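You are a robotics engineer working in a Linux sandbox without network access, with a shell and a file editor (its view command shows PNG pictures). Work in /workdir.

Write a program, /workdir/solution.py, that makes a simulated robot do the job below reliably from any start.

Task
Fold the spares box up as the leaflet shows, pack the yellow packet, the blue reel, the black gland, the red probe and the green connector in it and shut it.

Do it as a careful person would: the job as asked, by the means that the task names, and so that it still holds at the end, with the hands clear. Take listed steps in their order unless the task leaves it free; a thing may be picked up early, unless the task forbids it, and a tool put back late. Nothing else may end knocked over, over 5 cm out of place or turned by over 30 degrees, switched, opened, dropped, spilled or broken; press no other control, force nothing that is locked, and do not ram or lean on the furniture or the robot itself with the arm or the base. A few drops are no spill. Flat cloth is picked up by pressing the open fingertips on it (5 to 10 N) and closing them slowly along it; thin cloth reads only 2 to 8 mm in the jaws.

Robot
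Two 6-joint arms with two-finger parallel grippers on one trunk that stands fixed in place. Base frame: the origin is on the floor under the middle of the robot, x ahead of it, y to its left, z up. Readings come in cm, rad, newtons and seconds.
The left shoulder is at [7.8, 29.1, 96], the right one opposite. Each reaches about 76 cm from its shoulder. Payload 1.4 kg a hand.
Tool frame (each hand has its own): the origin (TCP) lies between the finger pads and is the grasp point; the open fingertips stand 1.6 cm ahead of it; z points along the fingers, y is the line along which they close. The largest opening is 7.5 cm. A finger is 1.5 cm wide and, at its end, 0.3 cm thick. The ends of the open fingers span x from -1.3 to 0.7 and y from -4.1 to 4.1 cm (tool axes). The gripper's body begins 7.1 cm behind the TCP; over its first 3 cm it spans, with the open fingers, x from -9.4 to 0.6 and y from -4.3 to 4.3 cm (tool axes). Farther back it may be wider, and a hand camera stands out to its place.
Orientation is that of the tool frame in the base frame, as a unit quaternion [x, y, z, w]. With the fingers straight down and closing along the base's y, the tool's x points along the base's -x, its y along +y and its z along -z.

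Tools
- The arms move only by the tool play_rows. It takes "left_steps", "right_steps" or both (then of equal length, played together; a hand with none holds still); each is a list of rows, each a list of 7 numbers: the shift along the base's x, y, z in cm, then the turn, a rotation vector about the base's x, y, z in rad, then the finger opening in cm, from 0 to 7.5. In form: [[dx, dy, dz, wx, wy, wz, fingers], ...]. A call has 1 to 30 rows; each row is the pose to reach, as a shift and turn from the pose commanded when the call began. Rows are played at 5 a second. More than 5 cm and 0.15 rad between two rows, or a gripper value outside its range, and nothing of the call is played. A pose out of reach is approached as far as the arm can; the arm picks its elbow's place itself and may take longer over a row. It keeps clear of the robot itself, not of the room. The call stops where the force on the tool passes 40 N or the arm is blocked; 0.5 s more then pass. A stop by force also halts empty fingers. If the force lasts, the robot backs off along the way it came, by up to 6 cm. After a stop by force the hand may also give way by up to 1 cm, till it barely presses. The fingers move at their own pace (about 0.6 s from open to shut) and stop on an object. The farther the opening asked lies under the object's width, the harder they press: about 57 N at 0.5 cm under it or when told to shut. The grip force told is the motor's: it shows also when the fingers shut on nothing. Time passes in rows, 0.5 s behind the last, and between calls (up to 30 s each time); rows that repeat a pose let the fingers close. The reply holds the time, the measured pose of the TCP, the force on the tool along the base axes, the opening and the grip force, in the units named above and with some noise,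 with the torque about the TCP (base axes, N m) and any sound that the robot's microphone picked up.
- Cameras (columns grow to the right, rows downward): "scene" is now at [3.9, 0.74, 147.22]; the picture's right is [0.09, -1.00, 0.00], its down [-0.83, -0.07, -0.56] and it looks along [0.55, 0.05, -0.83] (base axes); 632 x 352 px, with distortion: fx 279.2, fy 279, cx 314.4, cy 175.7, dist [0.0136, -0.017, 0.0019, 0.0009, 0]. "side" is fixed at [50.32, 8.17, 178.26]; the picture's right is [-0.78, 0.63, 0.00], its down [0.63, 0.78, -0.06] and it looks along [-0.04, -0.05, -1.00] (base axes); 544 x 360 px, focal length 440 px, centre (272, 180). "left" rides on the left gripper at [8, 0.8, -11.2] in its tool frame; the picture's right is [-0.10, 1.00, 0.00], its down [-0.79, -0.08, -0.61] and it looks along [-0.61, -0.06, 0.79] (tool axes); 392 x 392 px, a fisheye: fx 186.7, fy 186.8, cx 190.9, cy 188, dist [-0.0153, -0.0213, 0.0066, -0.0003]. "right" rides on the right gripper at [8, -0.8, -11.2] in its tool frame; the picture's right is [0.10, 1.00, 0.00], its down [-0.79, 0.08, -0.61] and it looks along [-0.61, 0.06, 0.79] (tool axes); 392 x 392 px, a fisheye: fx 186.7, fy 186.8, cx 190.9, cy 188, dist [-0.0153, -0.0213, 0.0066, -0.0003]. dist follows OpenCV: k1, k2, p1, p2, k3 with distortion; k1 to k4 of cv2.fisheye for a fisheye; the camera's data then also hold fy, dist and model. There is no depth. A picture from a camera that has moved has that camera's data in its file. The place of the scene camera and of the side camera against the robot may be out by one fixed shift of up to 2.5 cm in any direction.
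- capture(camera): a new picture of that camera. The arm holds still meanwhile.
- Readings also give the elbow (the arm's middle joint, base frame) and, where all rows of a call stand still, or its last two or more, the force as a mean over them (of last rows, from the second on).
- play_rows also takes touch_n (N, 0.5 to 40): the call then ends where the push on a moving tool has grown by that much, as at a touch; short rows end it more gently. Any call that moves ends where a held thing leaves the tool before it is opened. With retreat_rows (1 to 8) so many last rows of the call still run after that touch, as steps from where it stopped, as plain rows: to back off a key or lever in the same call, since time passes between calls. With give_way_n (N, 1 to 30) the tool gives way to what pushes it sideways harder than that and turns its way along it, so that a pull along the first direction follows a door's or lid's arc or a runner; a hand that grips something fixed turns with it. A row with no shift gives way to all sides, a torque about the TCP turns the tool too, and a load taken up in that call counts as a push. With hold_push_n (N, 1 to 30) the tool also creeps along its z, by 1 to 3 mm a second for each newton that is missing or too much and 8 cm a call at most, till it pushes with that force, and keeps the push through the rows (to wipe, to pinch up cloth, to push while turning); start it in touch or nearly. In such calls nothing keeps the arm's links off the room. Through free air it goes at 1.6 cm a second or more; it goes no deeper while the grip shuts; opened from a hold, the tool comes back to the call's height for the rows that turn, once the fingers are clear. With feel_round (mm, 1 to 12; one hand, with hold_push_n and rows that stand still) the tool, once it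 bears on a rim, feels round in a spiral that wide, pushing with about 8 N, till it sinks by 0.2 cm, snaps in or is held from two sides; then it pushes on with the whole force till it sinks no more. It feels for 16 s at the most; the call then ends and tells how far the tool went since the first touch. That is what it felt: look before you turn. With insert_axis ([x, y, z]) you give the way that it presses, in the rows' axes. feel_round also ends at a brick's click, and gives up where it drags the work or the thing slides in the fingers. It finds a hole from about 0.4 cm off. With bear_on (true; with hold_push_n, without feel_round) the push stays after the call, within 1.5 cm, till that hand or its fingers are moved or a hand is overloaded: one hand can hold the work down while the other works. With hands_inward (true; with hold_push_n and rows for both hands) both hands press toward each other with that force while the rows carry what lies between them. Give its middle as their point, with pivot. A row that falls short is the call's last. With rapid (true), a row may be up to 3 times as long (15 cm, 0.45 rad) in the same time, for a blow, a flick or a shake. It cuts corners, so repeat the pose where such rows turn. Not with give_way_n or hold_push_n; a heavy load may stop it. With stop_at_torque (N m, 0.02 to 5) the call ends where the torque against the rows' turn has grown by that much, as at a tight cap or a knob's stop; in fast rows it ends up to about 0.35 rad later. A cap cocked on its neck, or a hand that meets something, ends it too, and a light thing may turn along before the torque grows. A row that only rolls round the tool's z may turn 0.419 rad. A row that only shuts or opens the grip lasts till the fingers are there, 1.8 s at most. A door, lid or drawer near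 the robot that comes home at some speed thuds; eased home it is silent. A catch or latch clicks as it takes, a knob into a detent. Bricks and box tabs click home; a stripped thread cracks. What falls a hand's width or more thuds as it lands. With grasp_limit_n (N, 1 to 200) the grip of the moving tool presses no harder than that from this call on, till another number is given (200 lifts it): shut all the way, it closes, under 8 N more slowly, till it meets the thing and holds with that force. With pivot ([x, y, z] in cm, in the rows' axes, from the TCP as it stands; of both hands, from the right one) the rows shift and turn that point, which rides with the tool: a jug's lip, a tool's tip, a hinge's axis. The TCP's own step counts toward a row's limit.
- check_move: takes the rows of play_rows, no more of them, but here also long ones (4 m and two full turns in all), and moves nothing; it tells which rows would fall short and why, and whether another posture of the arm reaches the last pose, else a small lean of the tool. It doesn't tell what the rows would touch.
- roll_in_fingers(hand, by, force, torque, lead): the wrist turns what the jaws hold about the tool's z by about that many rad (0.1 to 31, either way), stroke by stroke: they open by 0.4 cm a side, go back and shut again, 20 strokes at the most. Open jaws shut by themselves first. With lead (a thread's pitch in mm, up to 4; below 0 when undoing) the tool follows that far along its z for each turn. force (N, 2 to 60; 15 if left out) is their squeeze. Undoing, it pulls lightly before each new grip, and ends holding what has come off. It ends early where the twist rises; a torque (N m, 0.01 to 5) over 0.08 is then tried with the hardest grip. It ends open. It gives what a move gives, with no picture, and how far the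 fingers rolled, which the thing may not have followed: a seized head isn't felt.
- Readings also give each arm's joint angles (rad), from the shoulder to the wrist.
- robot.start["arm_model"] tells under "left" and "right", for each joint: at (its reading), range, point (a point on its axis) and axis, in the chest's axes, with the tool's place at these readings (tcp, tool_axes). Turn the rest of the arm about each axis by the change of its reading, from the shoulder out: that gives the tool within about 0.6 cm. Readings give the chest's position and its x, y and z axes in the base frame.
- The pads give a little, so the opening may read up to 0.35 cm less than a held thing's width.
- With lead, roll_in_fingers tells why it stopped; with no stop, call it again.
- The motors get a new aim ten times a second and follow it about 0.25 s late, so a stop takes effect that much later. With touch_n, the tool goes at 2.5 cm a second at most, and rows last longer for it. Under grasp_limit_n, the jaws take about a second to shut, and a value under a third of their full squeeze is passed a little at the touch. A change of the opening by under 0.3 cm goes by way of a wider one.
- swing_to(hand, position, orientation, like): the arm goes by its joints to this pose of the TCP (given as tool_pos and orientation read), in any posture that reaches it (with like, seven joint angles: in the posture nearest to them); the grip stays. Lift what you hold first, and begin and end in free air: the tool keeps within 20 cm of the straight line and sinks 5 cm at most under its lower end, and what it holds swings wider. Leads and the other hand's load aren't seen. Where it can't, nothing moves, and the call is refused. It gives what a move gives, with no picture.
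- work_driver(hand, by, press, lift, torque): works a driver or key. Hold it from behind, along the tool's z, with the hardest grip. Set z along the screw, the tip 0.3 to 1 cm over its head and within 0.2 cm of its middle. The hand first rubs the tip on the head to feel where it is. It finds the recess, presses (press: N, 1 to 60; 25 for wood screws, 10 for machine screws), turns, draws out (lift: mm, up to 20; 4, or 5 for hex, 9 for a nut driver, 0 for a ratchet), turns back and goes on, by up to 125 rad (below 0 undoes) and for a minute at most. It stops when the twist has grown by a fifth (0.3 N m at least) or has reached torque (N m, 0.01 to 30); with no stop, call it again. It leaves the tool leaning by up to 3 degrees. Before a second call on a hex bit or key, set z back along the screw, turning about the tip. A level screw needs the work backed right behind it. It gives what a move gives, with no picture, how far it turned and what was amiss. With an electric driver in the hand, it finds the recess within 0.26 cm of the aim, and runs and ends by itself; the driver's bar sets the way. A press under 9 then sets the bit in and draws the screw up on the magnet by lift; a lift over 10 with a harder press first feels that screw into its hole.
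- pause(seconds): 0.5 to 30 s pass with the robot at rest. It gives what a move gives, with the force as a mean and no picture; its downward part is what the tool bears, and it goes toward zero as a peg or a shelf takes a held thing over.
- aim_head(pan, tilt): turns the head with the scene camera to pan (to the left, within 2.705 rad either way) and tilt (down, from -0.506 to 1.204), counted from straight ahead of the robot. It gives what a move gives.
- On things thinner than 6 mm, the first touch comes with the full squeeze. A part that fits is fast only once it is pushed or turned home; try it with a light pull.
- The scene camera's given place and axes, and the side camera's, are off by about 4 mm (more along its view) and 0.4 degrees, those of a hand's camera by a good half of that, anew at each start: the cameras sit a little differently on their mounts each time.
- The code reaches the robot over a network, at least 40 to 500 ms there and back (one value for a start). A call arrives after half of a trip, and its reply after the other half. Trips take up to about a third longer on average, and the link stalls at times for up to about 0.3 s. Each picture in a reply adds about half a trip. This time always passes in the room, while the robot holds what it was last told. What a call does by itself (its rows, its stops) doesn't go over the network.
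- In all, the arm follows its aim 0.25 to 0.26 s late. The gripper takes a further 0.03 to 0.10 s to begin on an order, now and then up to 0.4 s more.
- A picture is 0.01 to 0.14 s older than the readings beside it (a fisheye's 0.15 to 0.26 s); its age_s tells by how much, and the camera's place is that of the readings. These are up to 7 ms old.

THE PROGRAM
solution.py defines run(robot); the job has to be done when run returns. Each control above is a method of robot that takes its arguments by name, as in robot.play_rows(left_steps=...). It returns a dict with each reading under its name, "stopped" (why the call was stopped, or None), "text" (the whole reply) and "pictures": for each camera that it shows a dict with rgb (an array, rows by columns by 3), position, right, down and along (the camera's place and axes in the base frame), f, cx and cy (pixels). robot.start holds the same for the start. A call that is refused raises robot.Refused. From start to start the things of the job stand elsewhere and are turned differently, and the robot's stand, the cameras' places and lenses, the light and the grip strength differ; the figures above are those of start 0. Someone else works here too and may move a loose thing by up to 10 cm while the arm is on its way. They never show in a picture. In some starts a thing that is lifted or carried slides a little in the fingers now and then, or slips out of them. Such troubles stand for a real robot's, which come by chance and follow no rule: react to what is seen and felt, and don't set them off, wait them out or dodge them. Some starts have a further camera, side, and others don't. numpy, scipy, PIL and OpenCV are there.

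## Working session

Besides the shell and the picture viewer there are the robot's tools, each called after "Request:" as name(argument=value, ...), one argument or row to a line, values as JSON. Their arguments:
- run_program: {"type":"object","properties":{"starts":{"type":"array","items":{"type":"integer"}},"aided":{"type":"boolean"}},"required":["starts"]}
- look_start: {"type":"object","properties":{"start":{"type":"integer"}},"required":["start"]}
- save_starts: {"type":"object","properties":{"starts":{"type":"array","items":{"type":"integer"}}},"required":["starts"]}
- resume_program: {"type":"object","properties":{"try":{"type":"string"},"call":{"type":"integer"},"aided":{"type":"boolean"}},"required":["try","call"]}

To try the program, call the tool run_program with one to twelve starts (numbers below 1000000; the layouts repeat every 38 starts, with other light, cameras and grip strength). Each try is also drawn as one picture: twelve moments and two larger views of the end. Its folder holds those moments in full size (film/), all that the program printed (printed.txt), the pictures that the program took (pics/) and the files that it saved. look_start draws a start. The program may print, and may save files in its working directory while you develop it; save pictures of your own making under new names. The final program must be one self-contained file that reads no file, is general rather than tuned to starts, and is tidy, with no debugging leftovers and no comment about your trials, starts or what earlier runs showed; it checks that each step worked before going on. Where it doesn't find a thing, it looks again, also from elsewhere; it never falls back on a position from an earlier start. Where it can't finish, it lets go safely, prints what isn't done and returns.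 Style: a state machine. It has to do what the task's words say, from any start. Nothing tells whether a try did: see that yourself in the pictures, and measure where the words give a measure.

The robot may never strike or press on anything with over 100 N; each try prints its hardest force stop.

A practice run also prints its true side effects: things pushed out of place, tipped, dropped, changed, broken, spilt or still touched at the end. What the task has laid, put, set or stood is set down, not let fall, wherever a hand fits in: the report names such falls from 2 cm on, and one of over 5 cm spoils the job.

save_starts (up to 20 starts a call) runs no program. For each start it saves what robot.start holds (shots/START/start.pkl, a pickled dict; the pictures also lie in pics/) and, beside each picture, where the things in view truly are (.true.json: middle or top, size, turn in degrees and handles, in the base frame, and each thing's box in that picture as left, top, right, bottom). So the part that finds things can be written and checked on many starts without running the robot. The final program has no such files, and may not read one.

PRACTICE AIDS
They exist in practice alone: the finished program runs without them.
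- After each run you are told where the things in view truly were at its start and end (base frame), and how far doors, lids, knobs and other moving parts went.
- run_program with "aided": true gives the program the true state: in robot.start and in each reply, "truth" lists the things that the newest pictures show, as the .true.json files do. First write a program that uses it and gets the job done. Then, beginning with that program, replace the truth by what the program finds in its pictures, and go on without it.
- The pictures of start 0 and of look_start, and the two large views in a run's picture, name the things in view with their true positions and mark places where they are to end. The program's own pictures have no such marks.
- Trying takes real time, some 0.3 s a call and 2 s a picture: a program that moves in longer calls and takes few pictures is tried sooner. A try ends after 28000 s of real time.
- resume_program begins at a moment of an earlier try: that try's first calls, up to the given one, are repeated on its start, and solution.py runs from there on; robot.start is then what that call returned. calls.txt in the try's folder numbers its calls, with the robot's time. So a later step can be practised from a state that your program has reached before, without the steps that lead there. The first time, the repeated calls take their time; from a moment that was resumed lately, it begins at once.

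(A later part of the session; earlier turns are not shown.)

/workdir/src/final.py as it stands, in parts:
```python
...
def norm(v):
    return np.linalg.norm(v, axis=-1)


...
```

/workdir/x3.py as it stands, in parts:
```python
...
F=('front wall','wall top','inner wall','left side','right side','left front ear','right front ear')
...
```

```bash
cd /workdir; cat q16.py; python3 q16.py 066 31 35 37 58 44 74 50 | cut -c1-200; grep -n "def settle" -A32 p/2_arm.py | sed -n 1,90p
```

```text
from tr import *
run=sys.argv[1]
for s in sys.argv[2:]:
    R=load(run,s); txt=open(f'runs/{run}_start{s}/printed.txt').read()
    print('==',s)
    for r in R:
        if 'push_over' in r['who'] and 'wings' in r['who']+['wings']*0 or ('push_over' in r['who'] and r['n']>350):
            B=inverse(r['box'])
            for n,a in r['arms'].items():
                if a['goal'] is None or a['goal'][0] is None: continue
                G,gap,push,at=a['goal']; d=difference(a['read'],a['cmd'])
                if norm(push)>5 and abs(apply(B@G,at)[0])>3: print(r['n'],n[0],'goal',apply(B@G,at),'is',apply(B@a['pose'],at),'push',(B[:3,:3]@push).round(1),'rot',np.degrees(B[:3,:3]@difference(G,a['pose'])[3:]).round(0),'cmd %.1f/%.0f'%(norm(d[:3]),np.degrees(norm(d[3:]))),'F',(B[:3,:3]@a['force']).round(0),'z',(B[:3,:3]@G[:3,2]).round(1),'x',(B[:3,:3]@G[:3,0]).round(1))
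== 31
365 l goal [-6.  -3.   2.3] is [-6.78 -2.95  2.4 ] push [  6.   -0.  -11.2] rot [ 0.  1. -0.] cmd 9.0/17 F [-7.  0. 11.] z [-0.   0.3 -1. ] x [-0.  -1.  -0.3]
384 r goal [6.01 3.   2.33] is [6.48 3.02 2.55] push [ -7.2   0.  -13.5] rot [ 1. -1. -0.] cmd 5.7/12 F [ 9.  1. 14.] z [ 0.2 -0.3 -0.9] x [ 0.1  1.  -0.3]
645 r goal [-8.36 21.    2.45] is [-7.3  20.91  1.66] push [ 5.4 -0.  -3. ] rot [ 0. -2.  0.] cmd 4.1/8 F [-6. -0.  3.] z [ 0.  -0.3 -1. ] x [-0.  -1.   0.3]
646 r goal [-8.36 21.    2.45] is [-7.25 20.89  1.61] push [ 5.4 -0.  -3. ] rot [ 0. -2.  0.] cmd 4.0/8 F [-5.  0.  2.] z [ 0.  -0.3 -1. ] x [-0.  -1.   0.3]
647 r goal [-8.36 21.    2.45] is [-7.19 20.92  1.77] push [ 5.4 -0.  -3. ] rot [ 0. -2.  0.] cmd 3.0/6 F [-3. -0.  2.] z [ 0.  -0.3 -1. ] x [-0.  -1.   0.3]
648 r goal [-8.36 21.    2.45] is [-7.38 21.03  1.95] push [ 5.4 -0.  -3. ] rot [ 0. -2.  0.] cmd 2.3/5 F [-2. -1.  2.] z [ 0.  -0.3 -1. ] x [-0.  -1.   0.3]
649 r goal [-8.36 21.    2.45] is [-7.61 20.92  2.38] push [ 5.4 -0.  -3. ] rot [ 0. -2.  1.] cmd 1.8/4 F [-5. -0.  0.] z [ 0.  -0.3 -1. ] x [-0.  -1.   0.3]
650 r goal [-8.36 21.    2.45] is [-7.66 20.95  2.42] push [ 5.4 -0.  -3. ] rot [ 0. -1.  0.] cmd 1.6/3 F [-1.  1.  0.] z [ 0.  -0.3 -1. ] x [-0.  -1.   0.3]
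651 r goal [-7.41 21.    2.08] is [-7.96 21.27  2.01] push [ 4.  -0.  -5.5] rot [ 1.  1. -0.] cmd 2.3/4 F [-3. -1.  1.] z [ 0.  -0.3 -1. ] x [-0.  -1.   0.3]
652 r goal [-7.41 21.    2.08] is [-7.9  21.26  1.98] push [ 4.  -0.  -5.5] rot [ 1.  1. -0.] cmd 2.6/5 F [-3.  0.  1.] z [ 0.  -0.3 -1. ] x [-0.  -1.   0.3]
653 r goal [-7.41 21.    2.08] is [-7.82 21.21  2.07] push [ 4.  -0.  -5.5] rot [ 1.  1. -0.] cmd 2.8/6 F [-4. -0.  2.] z [ 0.  -0.3 -1. ] x [-0.  -1.   0.3]
654 r goal [-7.41 21.    2.08] is [-7.59 21.14  2.16] push [ 4.  -0.  -5.5] rot [ 0.  0. -0.] cmd 2.9/6 F [-3. -0.  2.] z [ 0.  -0.3 -1. ] x [-0.  -1.   0.3]
655 r goal [-7.41 21.    2.08] is [-7.39 21.03  2.12] push [ 4.  -0.  -5.5] rot [-0. -0. -0.] cmd 2.9/6 F [-1. -1.  0.] z [ 0.  -0.3 -1. ] x [-0.  -1.   0.3]
656 r goal [-6.59 21.    1.1 ] is [-6.81 21.05  0.96] push [ 1.1 -0.  -9.4] rot [ 0.  0. -0.] cmd 2.1/3 F [-1. -1.  5.] z [ 0.  -0.3 -1. ] x [-0.  -1.   0.3]
674 r goal [ 8.25 21.    2.42] is [ 7.96 21.09  2.21] push [-5.3  0.  -3.2] rot [-0.  1. -1.] cmd 3.8/8 F [ 7. -1.  5.] z [ 0.  -0.3 -1. ] x [ 0.  -1.   0.3]
675 r goal [ 8.25 21.    2.42] is [ 7.91 21.04  2.19] push [-5.3  0.  -3.2] rot [-0.  1. -1.] cmd 3.8/8 F [ 4. -0.  4.] z [ 0.  -0.3 -1. ] x [ 0.  -1.   0.3]
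676 r goal [ 8.25 21.    2.42] is [ 7.87 21.1   2.25] push [-5.3  0.  -3.2] rot [ 0.  1. -0.] cmd 3.5/7 F [ 4. -0.  1.] z [ 0.  -0.3 -1. ] x [ 0.  -1.   0.3]
677 r goal [ 8.25 21.    2.42] is [ 7.88 21.06  2.28] push [-5.3  0.  -3.2] rot [ 0.  1. -0.] cmd 3.2/7 F [5. 1. 1.] z [ 0.  -0.3 -1. ] x [ 0.  -1.   0.3]
678 r goal [ 8.25 21.    2.42] is [ 7.88 21.09  2.29] push [-5.3  0.  -3.2] rot [ 0.  1. -0.] cmd 2.9/6 F [4. 0. 0.] z [ 0.  -0.3 -1. ] x [ 0.  -1.   0.3]
679 r goal [ 8.25 21.    2.42] is [ 7.97 21.12  2.35] push [-5.3  0.  -3.2] rot [0. 1. 0.] cmd 2.7/6 F [ 1. -1.  0.] z [ 0.  -0.3 -1. ] x [ 0.  -1.   0.3]
680 r goal [ 7.41 21.    2.08] is [ 7.91 21.03  2.22] push [-4.   0.  -5.5] rot [ 1. -0.  1.] cmd 2.2/4 F [5. 0. 6.] z [ 0.  -0.3 -1. ] x [ 0.  -1.   0.3]
681 r goal [ 7.41 21.    2.08] is [ 7.64 21.1   2.13] push [-4.   0.  -5.5] rot [ 0. -1.  0.] cmd 2.3/5 F [ 2. -1.  4.] z [ 0.  -0.3 -1. ] x [ 0.  -1.   0.3]
682 r goal [ 7.41 21.    2.08] is [ 7.52 21.1   2.04] push [-4.   0.  -5.5] rot [ 0. -1. -0.] cmd 2.3/5 F [3. 0. 5.] z [ 0.  -0.3 -1. ] x [ 0.  -1.   0.3]
683 r goal [ 7.41 21.    2.08] is [ 7.52 21.07  2.04] push [-4.   0.  -5.5] rot [ 0. -1. -0.] cmd 2.4/6 F [3. 1. 4.] z [ 0.  -0.3 -1. ] x [ 0.  -1.   0.3]
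684 r goal [ 6.59 21.    1.1 ] is [ 8.75 21.47  0.31] push [-1.1  0.  -9.4] rot [ 2. -4.  1.] cmd 1.6/4 F [ 1. -0.  4.] z [ 0.  -0.3 -1. ] x [ 0.  -1.   0.3]
703 r goal [ 7.86 21.    2.31] is [ 6.57 21.51  2.29] push [-5.2  0.  -4.6] rot [ 1.  3. -1.] cmd 2.7/6 F [ 4. -1.  1.] z [ 0.  -0.3 -1. ] x [ 0.  -1.   0.3]
704 r goal [ 7.86 21.    2.31] is [ 6.55 21.5   2.3 ] push [-5.2  0.  -4.6] rot [ 1.  3. -1.] cmd 2.7/6 F [ 4. -1.  1.] z [ 0.  -0.3 -1. ] x [ 0.  -1.   0.3]
705 r goal [ 7.86 21.    2.31] is [ 6.62 21.4   2.32] push [-5.2  0.  -4.6] rot [ 1.  3. -1.] cmd 1.7/4 F [2. 1. 2.] z [ 0.  -0.3 -1. ] x [ 0.  -1.   0.3]
706 r goal [ 7.86 21.    2.31] is [ 6.72 21.39  2.34] push [-5.2  0.  -4.6] rot [ 1.  2. -0.] cmd 0.9/2 F [2. 1. 2.] z [ 0.  -0.3 -1. ] x [ 0.  -1.   0.3]
707 r goal [ 7.86 21.    2.31] is [ 6.75 21.35  2.34] push [-5.2  0.  -4.6] rot [ 1.  2. -0.] cmd 0.6/1 F [1. 1. 2.] z [ 0.  -0.3 -1. ] x [ 0.  -1.   0.3]
708 r goal [ 7.86 21.    2.31] is [ 6.76 21.25  2.35] push [-5.2  0.  -4.6] rot [ 1.  3. -0.] cmd 0.3/1 F [1. 1. 2.] z [ 0.  -0.3 -1. ] x [ 0.  -1.   0.3]
709 r goal [ 7.41 21.    2.08] is [ 6.61 21.28  2.14] push [-4.9  0.  -6.6] rot [ 1.  3. -0.] cmd 0.5/1 F [1. 1. 3.] z [ 0.  -0.3 -1. ] x [ 0.  -1.   0.3]
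710 r goal [ 7.41 21.    2.08] is [ 6.5  21.24  2.01] push [-4.9  0.  -6.6] rot [ 1.  2. -0.] cmd 0.5/0 F [-0.  1.  3.] z [ 0.  -0.3 -1. ] x [ 0.  -1.   0.3]
711 r goal [ 7.41 21.    2.08] is [ 6.41 21.19  1.91] push [-4.9  0.  -6.6] rot [0. 2. 0.] cmd 0.4/0 F [2. 2. 3.] z [ 0.  -0.3 -1. ] x [ 0.  -1.   0.3]
712 r goal [ 7.41 21.    2.08] is [ 6.4  21.19  1.93] push [-4.9  0.  -6.6] rot [0. 2. 0.] cmd 0.3/0 F [1. 1. 2.] z [ 0.  -0.3 -1. ] x [ 0.  -1.   0.3]
713 r goal [ 7.41 21.    2.08] is [ 6.41 21.18  1.92] push [-4.9  0.  -6.6] rot [0. 2. 0.] cmd 0.3/0 F [1. 2. 2.] z [ 0.  -0.3 -1. ] x [ 0.  -1.   0.3]
714 r goal [ 6.59 21.    1.1 ] is [ 6.68 21.05  0.86] push [-1.1  0.  -9.4] rot [0. 0. 1.] cmd 2.6/5 F [-2.  1.  7.] z [ 0.  -0.3 -1. ] x [ 0.  -1.   0.3]
== 35
581 r goal [-8.37 21.    2.45] is [-7.11 20.97  1.6 ] push [ 5.4 -0.  -3. ] rot [-0. -3.  1.] cmd 3.9/8 F [-4.  0.  3.] z [ 0.  -0.3 -1. ] x [-0.  -1.   0.3]
582 r goal [-8.37 21.    2.45] is [-7.1  20.98  1.6 ] push [ 5.4 -0.  -3. ] rot [-0. -3.  1.] cmd 3.9/8 F [-5.  0.  2.] z [ 0.  -0.3 -1. ] x [-0.  -1.   0.3]
583 r goal [-8.37 21.    2.45] is [-7.2  20.97  1.84] push [ 5.4 -0.  -3. ] rot [ 0. -2.  1.] cmd 2.9/6 F [-3. -1.  1.] z [ 0.  -0.3 -1. ] x [-0.  -1.   0.3]
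584 r goal [-8.37 21.    2.45] is [-7.39 20.97  2.05] push [ 5.4 -0.  -3. ] rot [ 0. -2.  0.] cmd 2.2/5 F [-4.  0.  0.] z [ 0.  -0.3 -1. ] x [-0.  -1.   0.3]
585 r goal [-8.37 21.    2.45] is [-7.44 20.98  2.27] push [ 5.4 -0.  -3. ] rot [ 0. -2.  0.] cmd 1.5/3 F [-1. -0.  2.] z [ 0.  -0.3 -1. ] x [-0.  -1.   0.3]
586 r goal [-8.37 21.    2.45] is [-7.53 21.04  2.32] push [ 5.4 -0.  -3. ] rot [ 0. -2.  0.] cmd 1.2/2 F [-1. -1.  1.] z [ 0.  -0.3 -1. ] x [-0.  -1.   0.3]
587 r goal [-7.41 21.    2.08] is [-7.9  21.23  1.89] push [ 4.  -0.  -5.5] rot [ 1.  1. -0.] cmd 2.0/4 F [-4. -0.  1.] z [ 0.  -0.3 -1. ] x [-0.  -1.   0.3]
588 r goal [-7.41 21.    2.08] is [-7.88 21.22  1.93] push [ 4.  -0.  -5.5] rot [ 1.  1. -0.] cmd 2.3/4 F [-3. -0.  0.] z [ 0.  -0.3 -1. ] x [-0.  -1.   0.3]
589 r goal [-7.41 21.    2.08] is [-7.82 21.21  1.96] push [ 4.  -0.  -5.5] rot [ 1.  1. -0.] cmd 2.5/5 F [-2. -0.  1.] z [ 0.  -0.3 -1. ] x [-0.  -1.   0.3]
590 r goal [-7.41 21.    2.08] is [-7.64 21.08  2.1 ] push [ 4.  -0.  -5.5] rot [ 0.  1. -0.] cmd 2.7/6 F [-2. -1.  2.] z [ 0.  -0.3 -1. ] x [-0.  -1.   0.3]
591 r goal [-7.41 21.    2.08] is [-7.17 21.02  2.2 ] push [ 4.  -0.  -5.5] rot [-0. -0.  0.] cmd 2.4/5 F [-2. -0.  1.] z [ 0.  -0.3 -1. ] x [-0.  -1.   0.3]
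592 r goal [-6.59 21.    1.1 ] is [-6.51 21.07  1.14] push [ 1.1 -0.  -9.4] rot [-0. -0. -0.] cmd 1.7/3 F [ 1. -1.  4.] z [ 0.  -0.3 -1. ] x [-0.  -1.   0.3]
611 r goal [ 8.19 21.    2.41] is [ 7.66 21.17  2.43] push [-5.3  0.  -3.4] rot [ 0.  1. -1.] cmd 3.5/7 F [ 6. -1.  1.] z [ 0.  -0.3 -1. ] x [ 0.  -1.   0.3]
612 r goal [ 8.19 21.    2.41] is [ 7.64 21.17  2.44] push [-5.3  0.  -3.4] rot [ 0.  1. -1.] cmd 3.5/7 F [5. 0. 1.] z [ 0.  -0.3 -1. ] x [ 0.  -1.   0.3]
613 r goal [ 8.19 21.    2.41] is [ 7.55 21.2   2.35] push [-5.3  0.  -3.4] rot [ 0.  1. -0.] cmd 2.9/6 F [ 4. -1.  2.] z [ 0.  -0.3 -1. ] x [ 0.  -1.   0.3]
614 r goal [ 8.19 21.    2.41] is [ 7.58 21.14  2.38] push [-5.3  0.  -3.4] rot [ 0.  1. -0.] cmd 2.4/5 F [3. 1. 2.] z [ 0.  -0.3 -1. ] x [ 0.  -1.   0.3]
615 r goal [ 8.19 21.    2.41] is [ 7.64 21.09  2.41] push [-5.3  0.  -3.4] rot [ 1.  1. -0.] cmd 2.0/4 F [2. 1. 1.] z [ 0.  -0.3 -1. ] x [ 0.  -1.   0.3]
616 r goal [ 8.19 21.    2.41] is [ 7.64 21.16  2.43] push [-5.3  0.  -3.4] rot [ 0.  1. -0.] cmd 1.6/4 F [2. 0. 2.] z [ 0.  -0.3 -1. ] x [ 0.  -1.   0.3]
617 r goal [ 7.41 21.    2.08] is [ 8.15 21.11  2.01] push [-4.   0.  -5.5] rot [ 1. -1.  0.] cmd 1.6/3 F [4. 0. 2.] z [ 0.  -0.3 -1. ] x [ 0.  -1.   0.3]
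618 r goal [ 7.41 21.    2.08] is [ 8.19 21.08  2.  ] push [-4.   0.  -5.5] rot [ 0. -1.  0.] cmd 2.2/4 F [5. 1. 2.] z [ 0.  -0.3 -1. ] x [ 0.  -1.   0.3]
619 r goal [ 7.41 21.    2.08] is [ 8.04 21.07  1.94] push [-4.   0.  -5.5] rot [ 0. -1. -0.] cmd 2.6/5 F [4. 1. 2.] z [ 0.  -0.3 -1. ] x [ 0.  -1.   0.3]
620 r goal [ 7.41 21.    2.08] is [ 7.97 21.04  1.91] push [-4.   0.  -5.5] rot [ 0. -1.  0.] cmd 3.0/6 F [4. 1. 3.] z [ 0.  -0.3 -1. ] x [ 0.  -1.   0.3]
621 r goal [ 7.41 21.    2.08] is [ 7.81 21.09  1.86] push [-4.   0.  -5.5] rot [ 0. -1.  0.] cmd 3.3/7 F [3. 0. 3.] z [ 0.  -0.3 -1. ] x [ 0.  -1.   0.3]
622 r goal [ 6.59 21.    1.1 ] is [ 8.68 21.16  0.38] push [-1.1  0.  -9.4] rot [ 1. -4.  1.] cmd 2.0/5 F [3. 1. 5.] z [ 0.  -0.3 -1. ] x [ 0.  -1.   0.3]
643 r goal [ 7.88 21.    2.32] is [ 6.21 21.43  2.4 ] push [-5.4  0.  -4.7] rot [ 1.  4. -1.] cmd 2.5/5 F [ 5. -1.  4.] z [ 0.  -0.3 -1. ] x [ 0.  -1.   0.3]
644 r goal [ 7.88 21.    2.32] is [ 6.2  21.43  2.42] push [-5.4  0.  -4.7] rot [ 1.  4. -1.] cmd 2.5/5 F [ 4. -0.  2.] z [ 0.  -0.3 -1. ] x [ 0.  -1.   0.3]
645 r goal [ 7.88 21.    2.32] is [ 6.26 21.39  2.44] push [-5.4  0.  -4.7] rot [ 1.  3. -1.] cmd 1.3/3 F [1. 0. 1.] z [ 0.  -0.3 -1. ] x [ 0.  -1.   0.3]
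646 r goal [ 7.88 21.    2.32] is [ 6.35 21.36  2.43] push [-5.4  0.  -4.7] rot [ 1.  3. -0.] cmd 0.4/1 F [2. 0. 2.] z [ 0.  -0.3 -1. ] x [ 0.  -1.   0.3]
647 r goal [ 7.88 21.    2.32] is [ 6.3  21.22  2.31] push [-5.4  0.  -4.7] rot [ 1.  4. -0.] cmd 0.3/0 F [-0.  1.  4.] z [ 0.  -0.3 -1. ] x [ 0.  -1.   0.3]
648 r goal [ 7.88 21.    2.32] is [ 6.44 21.21  2.34] push [-5.4  0.  -4.7] rot [0. 3. 0.] cmd 0.4/0 F [1. 0. 2.] z [ 0.  -0.3 -1. ] x [ 0.  -1.   0.3]
649 r goal [ 7.41 21.    2.08] is [ 6.26 21.17  1.97] push [-4.9  0.  -6.6] rot [0. 3. 0.] cmd 0.8/2 F [0. 1. 3.] z [ 0.  -0.3 -1. ] x [ 0.  -1.   0.3]
650 r goal [ 7.41 21.    2.08] is [ 6.22 21.17  1.95] push [-4.9  0.  -6.6] rot [0. 3. 0.] cmd 0.7/2 F [0. 0. 3.] z [ 0.  -0.3 -1. ] x [ 0.  -1.   0.3]
651 r goal [ 7.41 21.    2.08] is [ 6.22 21.16  1.93] push [-4.9  0.  -6.6] rot [1. 3. 0.] cmd 0.6/1 F [1. 1. 3.] z [ 0.  -0.3 -1. ] x [ 0.  -1.   0.3]
652 r goal [ 7.41 21.    2.08] is [ 6.19 21.17  1.92] push [-4.9  0.  -6.6] rot [ 0.  3. -0.] cmd 0.5/1 F [0. 1. 3.] z [ 0.  -0.3 -1. ] x [ 0.  -1.   0.3]
653 r goal [ 7.41 21.    2.08] is [ 6.18 21.16  1.92] push [-4.9  0.  -6.6] rot [ 0.  3. -0.] cmd 0.5/1 F [-0.  1.  3.] z [ 0.  -0.3 -1. ] x [ 0.  -1.   0.3]
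654 r goal [ 6.59 21.    1.1 ] is [ 6.95 21.12  0.84] push [-1.1  0.  -9.4] rot [ 1. -0.  1.] cmd 2.7/5 F [-2.  1.  6.] z [ 0.  -0.3 -1. ] x [ 0.  -1.   0.3]
== 37
361 r goal [6.01 3.   2.33] is [6.17 3.08 2.66] push [ -7.2   0.  -13.5] rot [1. 0. 0.] cmd 5.4/10 F [ 8. -0. 13.] z [ 0.2 -0.3 -0.9] x [ 0.1  1.  -0.3]
575 r goal [-8.29 21.    2.43] is [-8.04 20.97  2.06] push [ 5.4 -0.  -3.1] rot [ 0. -1.  0.] cmd 4.8/10 F [-6.  0.  3.] z [ 0.  -0.3 -1. ] x [-0.  -1.   0.3]
576 r goal [-8.29 21.    2.43] is [-8.   20.96  2.04] push [ 5.4 -0.  -3.1] rot [ 0. -1.  0.] cmd 4.8/10 F [-4.  1.  2.] z [ 0.  -0.3 -1. ] x [-0.  -1.   0.3]
577 r goal [-8.29 21.    2.43] is [-7.67 20.93  1.88] push [ 5.4 -0.  -3.1] rot [ 0. -1.  0.] cmd 4.1/9 F [-5.  0.  3.] z [ 0.  -0.3 -1. ] x [-0.  -1.   0.3]
578 r goal [-8.29 21.    2.43] is [-7.59 20.94  1.91] push [ 5.4 -0.  -3.1] rot [ 0. -2.  0.] cmd 3.5/7 F [-3.  1.  2.] z [ 0.  -0.3 -1. ] x [-0.  -1.   0.3]
579 r goal [-8.29 21.    2.43] is [-7.45 20.94  2.1 ] push [ 5.4 -0.  -3.1] rot [ 0. -2.  0.] cmd 2.8/6 F [-4. -0.  1.] z [ 0.  -0.3 -1. ] x [-0.  -1.   0.3]
580 r goal [-8.29 21.    2.43] is [-7.52 21.05  2.28] push [ 5.4 -0.  -3.1] rot [ 0. -1.  0.] cmd 2.3/5 F [-2. -1.  1.] z [ 0.  -0.3 -1. ] x [-0.  -1.   0.3]
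581 r goal [-7.41 21.    2.08] is [-7.47 21.21  1.93] push [ 4.  -0.  -5.5] rot [ 1.  0. -0.] cmd 2.7/6 F [-3. -1.  2.] z [ 0.  -0.3 -1. ] x [-0.  -1.   0.3]
582 r goal [-7.41 21.    2.08] is [-7.44 21.13  1.95] push [ 4.  -0.  -5.5] rot [1. 0. 0.] cmd 2.7/5 F [-3. -0.  3.] z [ 0.  -0.3 -1. ] x [-0.  -1.   0.3]
583 r goal [-7.41 21.    2.08] is [-7.43 21.1   1.96] push [ 4.  -0.  -5.5] rot [0. 0. 0.] cmd 2.6/5 F [-0. -0.  2.] z [ 0.  -0.3 -1. ] x [-0.  -1.   0.3]
584 r goal [-7.41 21.    2.08] is [-7.44 21.14  1.99] push [ 4.  -0.  -5.5] rot [ 0.  0. -0.] cmd 2.6/5 F [-2. -1.  1.] z [ 0.  -0.3 -1. ] x [-0.  -1.   0.3]
585 r goal [-7.41 21.    2.08] is [-7.43 21.08  2.  ] push [ 4.  -0.  -5.5] rot [ 0.  0. -0.] cmd 2.6/5 F [-2. -0.  1.] z [ 0.  -0.3 -1. ] x [-0.  -1.   0.3]
586 r goal [-6.59 21.    1.1 ] is [-6.91 21.19  1.04] push [ 1.1 -0.  -9.4] rot [ 1.  1. -0.] cmd 2.1/4 F [-1. -1.  5.] z [ 0.  -0.3 -1. ] x [-0.  -1.   0.3]
604 r goal [ 8.15 21.    2.4 ] is [ 7.6  21.18  2.39] push [-5.2  0.  -3.5] rot [ 0.  1. -0.] cmd 3.5/7 F [ 4. -1.  4.] z [ 0.  -0.3 -1. ] x [ 0.  -1.   0.3]
605 r goal [ 8.15 21.    2.4 ] is [ 7.58 21.17  2.4 ] push [-5.2  0.  -3.5] rot [ 0.  1. -0.] cmd 3.5/7 F [ 6. -1.  2.] z [ 0.  -0.3 -1. ] x [ 0.  -1.   0.3]
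606 r goal [ 8.15 21.    2.4 ] is [ 7.51 21.12  2.36] push [-5.2  0.  -3.5] rot [ 0.  1. -0.] cmd 2.9/6 F [ 3.  1. -0.] z [ 0.  -0.3 -1. ] x [ 0.  -1.   0.3]
607 r goal [ 8.15 21.    2.4 ] is [ 7.53 21.12  2.37] push [-5.2  0.  -3.5] rot [ 0.  1. -0.] cmd 2.5/5 F [ 3. -0.  2.] z [ 0.  -0.3 -1. ] x [ 0.  -1.   0.3]
608 r goal [ 8.15 21.    2.4 ] is [ 7.55 21.11  2.39] push [-5.2  0.  -3.5] rot [ 0.  1. -0.] cmd 2.0/5 F [2. 0. 0.] z [ 0.  -0.3 -1. ] x [ 0.  -1.   0.3]
< truncated lines 107-280 >
.... -0.  0.] cmd 1.3/3 F [0. 0. 2.] z [-0.  -0.3 -1. ] x [-0.  -1.   0.3]
749 r goal [-7.41 21.    2.08] is [-7.23 21.09  2.04] push [ 4.   0.  -5.5] rot [ 0. -0. -0.] cmd 1.2/2 F [-0.  1.  2.] z [-0.  -0.3 -1. ] x [-0.  -1.   0.3]
750 r goal [-7.41 21.    2.08] is [-7.28 21.04  2.07] push [ 4.   0.  -5.5] rot [ 0. -0. -0.] cmd 1.2/2 F [-1.  1.  3.] z [-0.  -0.3 -1. ] x [-0.  -1.   0.3]
751 r goal [-6.59 21.    1.1 ] is [-7.98 21.19  1.33] push [ 1.1  0.  -9.4] rot [ 1.  3. -1.] cmd 1.9/3 F [ 0. -0.  5.] z [-0.  -0.3 -1. ] x [-0.  -1.   0.3]
769 r goal [-7.82 21.    2.3 ] is [-5.93 21.21  1.05] push [ 4.8  0.  -4.4] rot [ 1. -4.  1.] cmd 3.3/6 F [-2. -0.  2.] z [-0.  -0.3 -1. ] x [-0.  -1.   0.3]
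770 r goal [-7.82 21.    2.3 ] is [-5.65 21.21  1.07] push [ 4.8  0.  -4.4] rot [ 1. -5.  1.] cmd 3.0/6 F [-3.  0.  2.] z [-0.  -0.3 -1. ] x [-0.  -1.   0.3]
771 r goal [-7.82 21.    2.3 ] is [-5.52 21.22  1.01] push [ 4.8  0.  -4.4] rot [ 1. -5.  0.] cmd 1.0/2 F [-1.  1.  2.] z [-0.  -0.3 -1. ] x [-0.  -1.   0.3]
772 r goal [-7.82 21.    2.3 ] is [-5.89 21.1   1.68] push [ 4.8  0.  -4.4] rot [ 1. -4.  1.] cmd 0.2/0 F [ 2. -0.  2.] z [-0.  -0.3 -1. ] x [-0.  -1.   0.3]
773 r goal [-7.82 21.    2.3 ] is [-6.61 21.08  2.3 ] push [ 4.8  0.  -4.4] rot [ 0. -3.  0.] cmd 0.2/0 F [-2. -0.  1.] z [-0.  -0.3 -1. ] x [-0.  -1.   0.3]
774 r goal [-7.82 21.    2.3 ] is [-6.93 21.12  2.42] push [ 4.8  0.  -4.4] rot [-0. -2. -0.] cmd 0.2/0 F [-0.  0.  2.] z [-0.  -0.3 -1. ] x [-0.  -1.   0.3]
775 r goal [-7.41 21.    2.08] is [-6.63 21.11  2.01] push [ 4.9  0.  -6.6] rot [-0. -2. -0.] cmd 1.0/2 F [2. 0. 3.] z [-0.  -0.3 -1. ] x [-0.  -1.   0.3]
776 r goal [-7.41 21.    2.08] is [-6.62 20.93  2.01] push [ 4.9  0.  -6.6] rot [ 0. -2.  0.] cmd 1.0/2 F [-2.  1.  2.] z [-0.  -0.3 -1. ] x [-0.  -1.   0.3]
777 r goal [-7.41 21.    2.08] is [-6.56 20.98  1.97] push [ 4.9  0.  -6.6] rot [-0. -2. -0.] cmd 1.0/2 F [-2.  0.  1.] z [-0.  -0.3 -1. ] x [-0.  -1.   0.3]
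778 r goal [-7.41 21.    2.08] is [-6.63 21.05  1.97] push [ 4.9  0.  -6.6] rot [ 0. -2. -0.] cmd 1.0/2 F [-3. -1.  0.] z [-0.  -0.3 -1. ] x [-0.  -1.   0.3]
779 r goal [-7.41 21.    2.08] is [-6.55 21.02  1.99] push [ 4.9  0.  -6.6] rot [ 0. -2. -0.] cmd 0.8/2 F [-1. -0.  2.] z [-0.  -0.3 -1. ] x [-0.  -1.   0.3]
780 r goal [-6.59 21.    1.1 ] is [-7.97 21.46  1.31] push [ 1.1  0.  -9.4] rot [ 1.  3. -1.] cmd 1.0/2 F [-0. -1.  4.] z [-0.  -0.3 -1. ] x [-0.  -1.   0.3]
798 r goal [ 8.21 21.    2.41] is [ 7.52 21.03  2.37] push [-5.3 -0.  -3.3] rot [-0.  1. -0.] cmd 3.5/7 F [ 6. -1.  4.] z [-0.  -0.3 -1. ] x [ 0.  -1.   0.3]
799 r goal [ 8.21 21.    2.41] is [ 7.52 21.03  2.38] push [-5.3 -0.  -3.3] rot [-0.  1. -0.] cmd 3.5/7 F [ 4. -2.  2.] z [-0.  -0.3 -1. ] x [ 0.  -1.   0.3]
800 r goal [ 8.21 21.    2.41] is [ 7.53 21.03  2.39] push [-5.3 -0.  -3.3] rot [-0.  1. -0.] cmd 3.0/6 F [ 4. -1.  1.] z [-0.  -0.3 -1. ] x [ 0.  -1.   0.3]
801 r goal [ 8.21 21.    2.41] is [ 7.62 21.01  2.43] push [-5.3 -0.  -3.3] rot [ 0.  1. -0.] cmd 2.5/6 F [ 4. -2.  0.] z [-0.  -0.3 -1. ] x [ 0.  -1.   0.3]
802 r goal [ 8.21 21.    2.41] is [ 7.65 21.02  2.44] push [-5.3 -0.  -3.3] rot [ 0.  1. -0.] cmd 2.1/5 F [ 2. -0.  1.] z [-0.  -0.3 -1. ] x [ 0.  -1.   0.3]
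803 r goal [ 8.21 21.    2.41] is [ 7.73 21.    2.46] push [-5.3 -0.  -3.3] rot [ 0.  1. -0.] cmd 1.8/4 F [ 2. -1.  2.] z [-0.  -0.3 -1. ] x [ 0.  -1.   0.3]
804 r goal [ 7.41 21.    2.08] is [ 7.99 21.12  2.01] push [-4.  -0.  -5.5] rot [ 0. -1.  0.] cmd 1.6/4 F [ 1. -1.  3.] z [-0.  -0.3 -1. ] x [ 0.  -1.   0.3]
805 r goal [ 7.41 21.    2.08] is [ 8.07 21.14  1.93] push [-4.  -0.  -5.5] rot [ 0. -1.  0.] cmd 2.0/5 F [ 4. -1.  4.] z [-0.  -0.3 -1. ] x [ 0.  -1.   0.3]
806 r goal [ 7.41 21.    2.08] is [ 8.04 21.11  1.91] push [-4.  -0.  -5.5] rot [ 0. -1.  0.] cmd 2.4/5 F [2. 0. 4.] z [-0.  -0.3 -1. ] x [ 0.  -1.   0.3]
807 r goal [ 7.41 21.    2.08] is [ 8.02 21.13  1.9 ] push [-4.  -0.  -5.5] rot [ 0. -1.  0.] cmd 2.9/6 F [ 5. -0.  3.] z [-0.  -0.3 -1. ] x [ 0.  -1.   0.3]
808 r goal [ 7.41 21.    2.08] is [ 7.93 21.12  1.9 ] push [-4.  -0.  -5.5] rot [ 0. -1. -0.] cmd 3.2/7 F [5. 0. 4.] z [-0.  -0.3 -1. ] x [ 0.  -1.   0.3]
809 r goal [ 6.59 21.    1.1 ] is [ 8.52 21.78  0.05] push [-1.1 -0.  -9.4] rot [ 3. -4.  1.] cmd 1.5/3 F [2. 1. 5.] z [-0.  -0.3 -1. ] x [ 0.  -1.   0.3]
829 r goal [ 7.91 21.    2.33] is [ 6.87 21.14  2.19] push [-5.9 -0.  -4.9] rot [ 1.  2. -1.] cmd 3.6/7 F [ 5. -1.  3.] z [-0.  -0.3 -1. ] x [ 0.  -1.   0.3]
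830 r goal [ 7.91 21.    2.33] is [ 6.84 21.14  2.2 ] push [-5.9 -0.  -4.9] rot [ 1.  2. -1.] cmd 3.5/7 F [ 4. -0.  1.] z [-0.  -0.3 -1. ] x [ 0.  -1.   0.3]
831 r goal [ 7.91 21.    2.33] is [ 6.77 21.16  2.35] push [-5.9 -0.  -4.9] rot [ 0.  2. -0.] cmd 2.6/6 F [ 4. -1.  2.] z [-0.  -0.3 -1. ] x [ 0.  -1.   0.3]
832 r goal [ 7.91 21.    2.33] is [ 6.77 21.19  2.4 ] push [-5.9 -0.  -4.9] rot [ 0.  2. -1.] cmd 1.7/4 F [ 1. -0.  1.] z [-0.  -0.3 -1. ] x [ 0.  -1.   0.3]
833 r goal [ 7.91 21.    2.33] is [ 6.92 21.15  2.45] push [-5.9 -0.  -4.9] rot [ 0.  2. -0.] cmd 1.0/3 F [ 3. -0.  1.] z [-0.  -0.3 -1. ] x [ 0.  -1.   0.3]
834 r goal [ 7.91 21.    2.33] is [ 7.11 21.1   2.39] push [-5.9 -0.  -4.9] rot [ 0.  2. -0.] cmd 0.9/2 F [2. 1. 2.] z [-0.  -0.3 -1. ] x [ 0.  -1.   0.3]
835 r goal [ 7.41 21.    2.08] is [ 7.88 21.28  1.83] push [-4.9 -0.  -6.6] rot [ 1. -0.  0.] cmd 1.1/3 F [3. 0. 3.] z [-0.  -0.3 -1. ] x [ 0.  -1.   0.3]
836 r goal [ 7.41 21.    2.08] is [ 7.92 21.14  1.86] push [-4.9 -0.  -6.6] rot [ 0. -1.  0.] cmd 1.5/3 F [3. 1. 4.] z [-0.  -0.3 -1. ] x [ 0.  -1.   0.3]
837 r goal [ 7.41 21.    2.08] is [ 7.95 21.11  1.87] push [-4.9 -0.  -6.6] rot [ 0. -1.  0.] cmd 1.9/4 F [4. 1. 2.] z [-0.  -0.3 -1. ] x [ 0.  -1.   0.3]
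838 r goal [ 7.41 21.    2.08] is [ 7.91 21.11  1.86] push [-4.9 -0.  -6.6] rot [ 0. -1.  0.] cmd 2.3/5 F [4. 1. 3.] z [-0.  -0.3 -1. ] x [ 0.  -1.   0.3]
839 r goal [ 7.41 21.    2.08] is [ 7.94 21.07  1.87] push [-4.9 -0.  -6.6] rot [ 0. -1.  0.] cmd 2.7/6 F [5. 2. 3.] z [-0.  -0.3 -1. ] x [ 0.  -1.   0.3]
840 r goal [ 6.59 21.    1.1 ] is [ 8.93 21.37  0.41] push [-1.1 -0.  -9.4] rot [ 2. -4.  1.] cmd 0.8/2 F [ 1. -0.  1.] z [-0.  -0.3 -1. ] x [ 0.  -1.   0.3]
858 r goal [ 7.93 21.    2.34] is [ 7.51 21.05  2.07] push [-4.  -0.  -3.3] rot [ 0.  1. -0.] cmd 2.7/6 F [ 5. -1.  2.] z [-0.  -0.3 -1. ] x [ 0.  -1.   0.3]
859 r goal [ 7.93 21.    2.34] is [ 7.5  21.05  2.08] push [-4.  -0.  -3.3] rot [ 0.  1. -0.] cmd 2.7/6 F [ 5. -1.  2.] z [-0.  -0.3 -1. ] x [ 0.  -1.   0.3]
860 r goal [ 7.93 21.    2.34] is [ 7.54 21.04  2.11] push [-4.  -0.  -3.3] rot [ 0.  1. -0.] cmd 2.5/5 F [ 3. -2.  0.] z [-0.  -0.3 -1. ] x [ 0.  -1.   0.3]
861 r goal [ 7.93 21.    2.34] is [ 7.69 21.06  2.29] push [-4.  -0.  -3.3] rot [ 0.  1. -0.] cmd 2.3/5 F [ 1. -1.  0.] z [-0.  -0.3 -1. ] x [ 0.  -1.   0.3]
862 r goal [ 7.93 21.    2.34] is [ 7.71 21.07  2.3 ] push [-4.  -0.  -3.3] rot [ 0.  0. -0.] cmd 2.1/4 F [ 3. -0. -1.] z [-0.  -0.3 -1. ] x [ 0.  -1.   0.3]
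863 r goal [ 7.93 21.    2.34] is [ 7.83 21.07  2.35] push [-4.  -0.  -3.3] rot [0. 0. 0.] cmd 2.1/4 F [ 3. -1.  0.] z [-0.  -0.3 -1. ] x [ 0.  -1.   0.3]
864 r goal [ 7.41 21.    2.08] is [ 7.66 21.07  2.27] push [-3.2 -0.  -4.4] rot [ 0. -0.  0.] cmd 1.7/3 F [ 3. -0.  3.] z [-0.  -0.3 -1. ] x [ 0.  -1.   0.3]
865 r goal [ 7.41 21.    2.08] is [ 7.47 21.09  2.15] push [-3.2 -0.  -4.4] rot [-0. -1. -0.] cmd 1.6/4 F [ 4. -0.  3.] z [-0.  -0.3 -1. ] x [ 0.  -1.   0.3]
866 r goal [ 6.59 21.    1.1 ] is [ 8.69 22.03 -0.01] push [-1.1 -0.  -9.4] rot [ 3. -4.  1.] cmd 1.1/2 F [ 2. -1.  1.] z [-0.  -0.3 -1. ] x [ 0.  -1.   0.3]
888 r goal [ 7.86 21.    2.31] is [ 7.54 21.22  2.  ] push [-4.4 -0.  -3.8] rot [ 0.  1. -0.] cmd 3.0/6 F [ 5. -1.  2.] z [-0.  -0.3 -1. ] x [ 0.  -1.   0.3]
889 r goal [ 7.86 21.    2.31] is [ 7.53 21.22  2.  ] push [-4.4 -0.  -3.8] rot [ 0.  1. -0.] cmd 3.0/6 F [ 4. -2.  1.] z [-0.  -0.3 -1. ] x [ 0.  -1.   0.3]
890 r goal [ 7.86 21.    2.31] is [ 7.53 21.2   2.05] push [-4.4 -0.  -3.8] rot [ 0.  1. -0.] cmd 2.7/5 F [ 4. -2. -1.] z [-0.  -0.3 -1. ] x [ 0.  -1.   0.3]
891 r goal [ 7.86 21.    2.31] is [ 7.64 21.2   2.15] push [-4.4 -0.  -3.8] rot [ 0.  0. -0.] cmd 2.6/5 F [ 3. -1. -0.] z [-0.  -0.3 -1. ] x [ 0.  -1.   0.3]
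892 r goal [ 7.86 21.    2.31] is [ 7.67 21.17  2.21] push [-4.4 -0.  -3.8] rot [ 0.  0. -0.] cmd 2.4/5 F [3. 0. 0.] z [-0.  -0.3 -1. ] x [ 0.  -1.   0.3]
893 r goal [ 7.86 21.    2.31] is [ 7.68 21.17  2.22] push [-4.4 -0.  -3.8] rot [ 0.  0. -0.] cmd 2.3/5 F [ 2. -0.  0.] z [-0.  -0.3 -1. ] x [ 0.  -1.   0.3]
894 r goal [ 7.41 21.    2.08] is [ 7.62 21.17  2.2 ] push [-4.  -0.  -5.5] rot [ 1. -0. -0.] cmd 2.2/5 F [2. 1. 2.] z [-0.  -0.3 -1. ] x [ 0.  -1.   0.3]
895 r goal [ 7.41 21.    2.08] is [ 7.53 21.17  2.16] push [-4.  -0.  -5.5] rot [ 0. -0.  0.] cmd 2.2/5 F [2. 0. 3.] z [-0.  -0.3 -1. ] x [ 0.  -1.   0.3]
896 r goal [ 7.41 21.    2.08] is [ 7.44 21.07  2.05] push [-4.  -0.  -5.5] rot [ 0. -0.  0.] cmd 2.2/5 F [3. 0. 3.] z [-0.  -0.3 -1. ] x [ 0.  -1.   0.3]
897 r goal [ 6.59 21.    1.1 ] is [ 8.68 21.59  0.04] push [-1.1 -0.  -9.4] rot [ 2. -4.  1.] cmd 1.2/3 F [1. 0. 3.] z [-0.  -0.3 -1. ] x [ 0.  -1.   0.3]
917 r goal [ 7.86 21.    2.31] is [ 6.57 21.24  2.26] push [-5.2 -0.  -4.6] rot [ 1.  3. -1.] cmd 2.8/6 F [ 4. -1.  2.] z [-0.  -0.3 -1. ] x [ 0.  -1.   0.3]
918 r goal [ 7.86 21.    2.31] is [ 6.57 21.23  2.27] push [-5.2 -0.  -4.6] rot [ 1.  3. -1.] cmd 2.8/6 F [ 4. -0.  2.] z [-0.  -0.3 -1. ] x [ 0.  -1.   0.3]
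919 r goal [ 7.86 21.    2.31] is [ 6.62 21.19  2.3 ] push [-5.2 -0.  -4.6] rot [ 1.  3. -0.] cmd 1.8/4 F [ 3. -1.  1.] z [-0.  -0.3 -1. ] x [ 0.  -1.   0.3]
920 r goal [ 7.86 21.    2.31] is [ 6.68 21.18  2.35] push [-5.2 -0.  -4.6] rot [ 0.  2. -0.] cmd 0.9/2 F [ 1. -0.  2.] z [-0.  -0.3 -1. ] x [ 0.  -1.   0.3]
921 r goal [ 7.86 21.    2.31] is [ 6.7  21.16  2.36] push [-5.2 -0.  -4.6] rot [ 0.  2. -0.] cmd 0.5/1 F [ 1. -1.  2.] z [-0.  -0.3 -1. ] x [ 0.  -1.   0.3]
922 r goal [ 7.86 21.    2.31] is [ 6.74 21.11  2.37] push [-5.2 -0.  -4.6] rot [ 0.  2. -0.] cmd 0.3/1 F [0. 1. 2.] z [-0.  -0.3 -1. ] x [ 0.  -1.   0.3]
923 r goal [ 7.41 21.    2.08] is [ 6.58 21.13  2.13] push [-4.9 -0.  -6.6] rot [ 0.  2. -0.] cmd 0.6/1 F [1. 0. 4.] z [-0.  -0.3 -1. ] x [ 0.  -1.   0.3]
924 r goal [ 7.41 21.    2.08] is [ 6.6  21.06  2.15] push [-4.9 -0.  -6.6] rot [ 0.  2. -0.] cmd 0.7/1 F [1. 0. 4.] z [-0.  -0.3 -1. ] x [ 0.  -1.   0.3]
925 r goal [ 7.41 21.    2.08] is [ 6.47 21.    1.94] push [-4.9 -0.  -6.6] rot [0. 2. 0.] cmd 0.5/1 F [0. 2. 4.] z [-0.  -0.3 -1. ] x [ 0.  -1.   0.3]
926 r goal [ 7.41 21.    2.08] is [ 6.48 21.03  1.98] push [-4.9 -0.  -6.6] rot [0. 2. 0.] cmd 0.5/1 F [-1.  0.  2.] z [-0.  -0.3 -1. ] x [ 0.  -1.   0.3]
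927 r goal [ 7.41 21.    2.08] is [ 6.49 20.99  1.98] push [-4.9 -0.  -6.6] rot [0. 2. 0.] cmd 0.4/1 F [0. 0. 3.] z [-0.  -0.3 -1. ] x [ 0.  -1.   0.3]
928 r goal [ 6.59 21.    1.1 ] is [ 8.85 21.26  0.45] push [-1.1 -0.  -9.4] rot [ 1. -4.  1.] cmd 1.1/2 F [0. 0. 2.] z [-0.  -0.3 -1. ] x [ 0.  -1.   0.3]
228:    def settle(self, way, limit=0.04):
229-        self.rig.settle({self: way}, limit)
230-
231-    def press(self, way):
232-        """Sets the fingertips down at the waypoint and leaves them pushing."""
233-        self.travel(way.moved(8 * Z))
234-        self.settle(way.moved(0.8 * Z))
235-        self.follow(way.moved(-0.5 * Z), way, step=0.4, hold=1, grasp_limit_n=200)
236-        self.pressing = way
237-
238-    def leave(self, *shifts, step=3):
239-        """Stops pressing and goes by these shifts from where it is."""
240-        self.trim, self.pressing = np.zeros(6), None
241-        self.follow(*map(Way(self.pose()).moved, shifts), step=step)
242-
243-    def rise(self, shift=(0, 0, 0)):
244-        self.leave(0.8 * Z, 4 * Z - 4 * self.pose()[:3, 2] + shift)
245-
246-    def resync(self):
247-        """Makes the commanded pose known again; for free air."""
248-        self.command = T = self.reading()
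249-        try:
250-            self.rig.take(self.rig.robot.swing_to(
251-                hand=self.name, position=T[:3, 3].tolist(), like=self.read('joint angles'),
252-                orientation=Rotation.from_matrix(T[:3, :3]).as_quat().tolist()))
253-            self.adrift = False
254-        except self.rig.robot.Refused:
255-            pass
256-
257-    def aloft(self, T, height):
258-        """The pose lifted to the height, tilted as far as it takes to stay in reach, and drawn back from the shelf."""
259-        position = T[:3, 3] + Z * max(0, height - apply(T, TIP)[2])
260-        axis = np.cross(position - self.chain.shoulder, Z)
--
333:    def settle(self, goals, limit):
334-        """Goes to waypoints and trims away what friction and unforeseen forces leave, by up to that many rad."""
335-        paths = {arm: [way] for arm, way in goals.items()}
336-        self.move(paths, hold=1)
337-        for _ in range(4):
338-            poses = {arm: arm.pose(way.push) for arm, way in goals.items()}
339-            if all(norm(apply(poses[arm], way.at) - way.point) < 0.15 and norm(difference(poses[arm], way.pose)[3:]) < 0.02
340-                   for arm, way in goals.items()):
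341-                break
342-            for arm, way in goals.items():
343-                arm.trim = np.clip(arm.trim + 0.8 * (arm.joints(way.pose) - arm.joints(poses[arm])), -limit, limit)
344-            self.move(paths, hold=1)
345-
346-    @staticmethod
347-    def rows(paths, first, step, ramp, hold):
348-        """Cuts paths, from that waypoint on, into rows short enough to be played.
349-        Each row has its waypoint's number and each arm's pose and opening."""
350-        rows, now = [], {arm: (arm.command, arm.opening) for arm in paths}
351-        for number in range(first, max(len(path) for path in paths.values())):
352-            goal, count = {}, 1
353-            for arm, path in paths.items():
354-                way, (T, gap) = path[min(number, len(path) - 1)], now[arm]
355-                goal[arm] = (T if way.pose is None else arm.aim(way), gap if way.gap is None else way.gap)
356-                change = difference(T, goal[arm][0])
357-                count = max(count, norm(change[:3]) / step, norm(change[3:]) / 0.135,
358-                            ramp * abs(goal[arm][1] - gap) / 0.9)
359-            for share in np.linspace(0, 1, int(np.ceil(count)) + 1)[1:]:
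360-                row = {}
361-                for arm in paths:
362-                    gap = now[arm][1] + (goal[arm][1] - now[arm][1]) * (share if ramp else 1)
363-                    last = rows[-1][1][arm][1] if rows else arm.opening
364-                    # A very small change of the opening would go by way of a wider one.
365-                    row[arm] = (blend(now[arm][0], goal[arm][0], share), last if abs(gap - last) < 0.33 else gap)
```

```bash
cd /workdir; cat > wsim.py <<'E'
import numpy as np
s_=lambda a:np.sin(np.radians(a)); c_=lambda a:np.cos(np.radians(a))
L=4.27
FP=np.array([[-.3,0],[.3,0],[-.7,1.6],[.7,1.6]])
def bear(fold,moment,bite,drag,smooth=False):
    rad=np.array([c_(fold),s_(fold)]); nrm=np.array([-s_(fold),c_(fold)]); edge=rad*L+[0,.14]
    if fold>90:
        pts=np.vstack([FP,[[-.8,2],[.8,2]]])
        p=edge-rad*bite-nrm*((pts@nrm).max()+.14)
        lever=L-bite if not smooth else np.interp(fold,(95,125),(L-.8,L-bite))
        return p,(nrm-drag*rad)*moment/lever
    depth=min(bite,edge[1]-.45); hw=np.interp(depth,(0,1.6,3.6),(.3,.7,1.3))
    p=edge+[hw+.14/s_(fold),-depth]; sl=min(90-fold,30); lever=(L-1.3*(fold/90)**4*(not smooth))*s_(fold+sl)
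    return p,np.array([-c_(sl),s_(sl)])*moment/lever
def plan(start,moment,bite,drag,force,ang,smooth=False,top=165,mid=None,bite2=None):
    W=[bear(f,moment*min((f-start+5)/55,.5+f/260),bite,drag,smooth) for f in np.linspace(start,135,10)]
    down=force*np.array([-s_(ang),-c_(ang)])
    for sh in (.5,1): W.append((bear(135+(top-135)*sh,0,bite2 or bite,drag)[0],W[9][1]*(1-sh)+down*sh))
    return [(W[0][0]+[1.5,0],np.zeros(2))]+W+[W[-1]]*2
def sim(W,start,N=400,seed=0,M=(8,15),fr=(.5,2.5)):
    r=np.random.default_rng(seed); U=lambda a,b:r.uniform(a,b,N)
    k=U(*M)/65; mu=U(.5,.8); K=np.array([U(2,3.2),U(3.5,5)]); band=np.array([U(*fr),U(*fr)]); bias=band*r.uniform(-1,1,(2,N)); off=r.normal(0,.12,(2,N))
    Kf=np.array([2.6,4.3])[:,None]
    th=np.full(N,float(start)); peak=th/.57+12; p=W[0][0][:,None]+off; ft=np.zeros(N); best=th.copy(); kc=150; over=np.zeros(N,bool)
    for a,b in zip(W,W[1:]):
        n=int(150+400*np.linalg.norm(b[0]-a[0]))
        for i in range(n):
            u=i/n; g=(a[0]*(1-u)+b[0]*u)[:,None]+off; ff=(a[1]*(1-u)+b[1]*u)[:,None]
            rad=np.array([c_(th),s_(th)]); nrm=np.array([-s_(th),c_(th)])
            c=p+np.array([[-.3],[-.14]]); rr=(c*rad).sum(0); pen=(c*nrm).sum(0)+.14
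            on1=(pen>0)&(pen<.4)&(rr<L)&(rr>0)
            e=rad*L+np.array([[0],[.14]]); h=e[1]-p[1]; pen2=(e[0]+.14-(p[0]-.3-.26*h))*.968
            on2=(pen2>0)&(h>0)&(pen2<.4)&(th<104.5)&(~on1|(pen2>pen))
            on1&=~on2
            Nn=np.where(on1,pen,np.where(on2,pen2,0))*kc
            n_=np.where(on2,np.array([[-.968],[-.252]]),nrm); t_=np.array([n_[1],-n_[0]])
            arm=np.where(on2,rad*L,rad*rr-nrm*.14)
            ft=np.clip(ft,-mu*Nn,mu*Nn); F=n_*Nn+t_*ft
            Mw=arm[0]*F[1]-arm[1]*F[0]-k*(th-.57*(peak-12))-np.maximum(0,th-173)*3
            dth=Mw*.025
            f=K*(g-p)+ff+bias-F; f[1]+=kc*np.maximum(0,np.where(p[0]<0,.28,0)-p[1])
            dp=np.sign(f)*np.maximum(0,abs(f)-band)*.002
            rel=dp-np.radians(dth)*np.array([-arm[1],arm[0]]); ft=ft+kc*(rel*t_).sum(0)
            p=p+dp; th=th+dth; peak=np.maximum(peak,th); best=np.maximum(best,th); over|=(th>100)&(rr>L)&~on2
    return best,over,p
def rep(name,start=30,**kw):
    out=[]
    for st in (start,75):
        b,o,p=sim(plan(st,**kw),st); out.append('ok %.2f over %.2f down %.2f'%((b>160).mean(),(o&(b<=160)).mean(),((b<=160)&~o).mean()))
    print(name,kw,' | '.join(out),flush=True)
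if __name__=='__main__':
    rep('old',moment=16,bite=1.3,bite2=1.7,drag=0,force=9.5,ang=15)
    rep('f',moment=13,bite=2,drag=.15,force=9.5,ang=6.5)
    for m in (12,15):
        for ang,fo in ((20,10),(30,10),(30,12),(38,12)):
            rep('n',moment=m,bite=2,drag=0,force=fo,ang=ang,smooth=True)
E
time python3 wsim.py
```

```text
old {'moment': 16, 'bite': 1.3, 'bite2': 1.7, 'drag': 0, 'force': 9.5, 'ang': 15} ok 0.92 over 0.00 down 0.08 | ok 0.95 over 0.00 down 0.05
f {'moment': 13, 'bite': 2, 'drag': 0.15, 'force': 9.5, 'ang': 6.5} ok 0.63 over 0.00 down 0.37 | ok 0.59 over 0.00 down 0.41
n {'moment': 12, 'bite': 2, 'drag': 0, 'force': 10, 'ang': 20, 'smooth': True} ok 0.84 over 0.00 down 0.15 | ok 0.87 over 0.00 down 0.13
n {'moment': 12, 'bite': 2, 'drag': 0, 'force': 10, 'ang': 30, 'smooth': True} ok 0.91 over 0.00 down 0.09 | ok 0.90 over 0.00 down 0.10
n {'moment': 12, 'bite': 2, 'drag': 0, 'force': 12, 'ang': 30, 'smooth': True} ok 0.96 over 0.00 down 0.04 | ok 0.97 over 0.00 down 0.03
n {'moment': 12, 'bite': 2, 'drag': 0, 'force': 12, 'ang': 38, 'smooth': True} ok 0.97 over 0.00 down 0.03 | ok 0.99 over 0.00 down 0.01
n {'moment': 15, 'bite': 2, 'drag': 0, 'force': 10, 'ang': 20, 'smooth': True} ok 0.92 over 0.00 down 0.08 | ok 0.90 over 0.00 down 0.10
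n {'moment': 15, 'bite': 2, 'drag': 0, 'force': 10, 'ang': 30, 'smooth': True} ok 0.95 over 0.00 down 0.05 | ok 0.93 over 0.00 down 0.07
n {'moment': 15, 'bite': 2, 'drag': 0, 'force': 12, 'ang': 30, 'smooth': True} ok 0.96 over 0.00 down 0.04 | ok 0.99 over 0.00 down 0.01
n {'moment': 15, 'bite': 2, 'drag': 0, 'force': 12, 'ang': 38, 'smooth': True} ok 0.98 over 0.00 down 0.02 | ok 1.00 over 0.00 down 0.00
real	0m46.716s
user	0m45.128s
sys	0m0.069s
```

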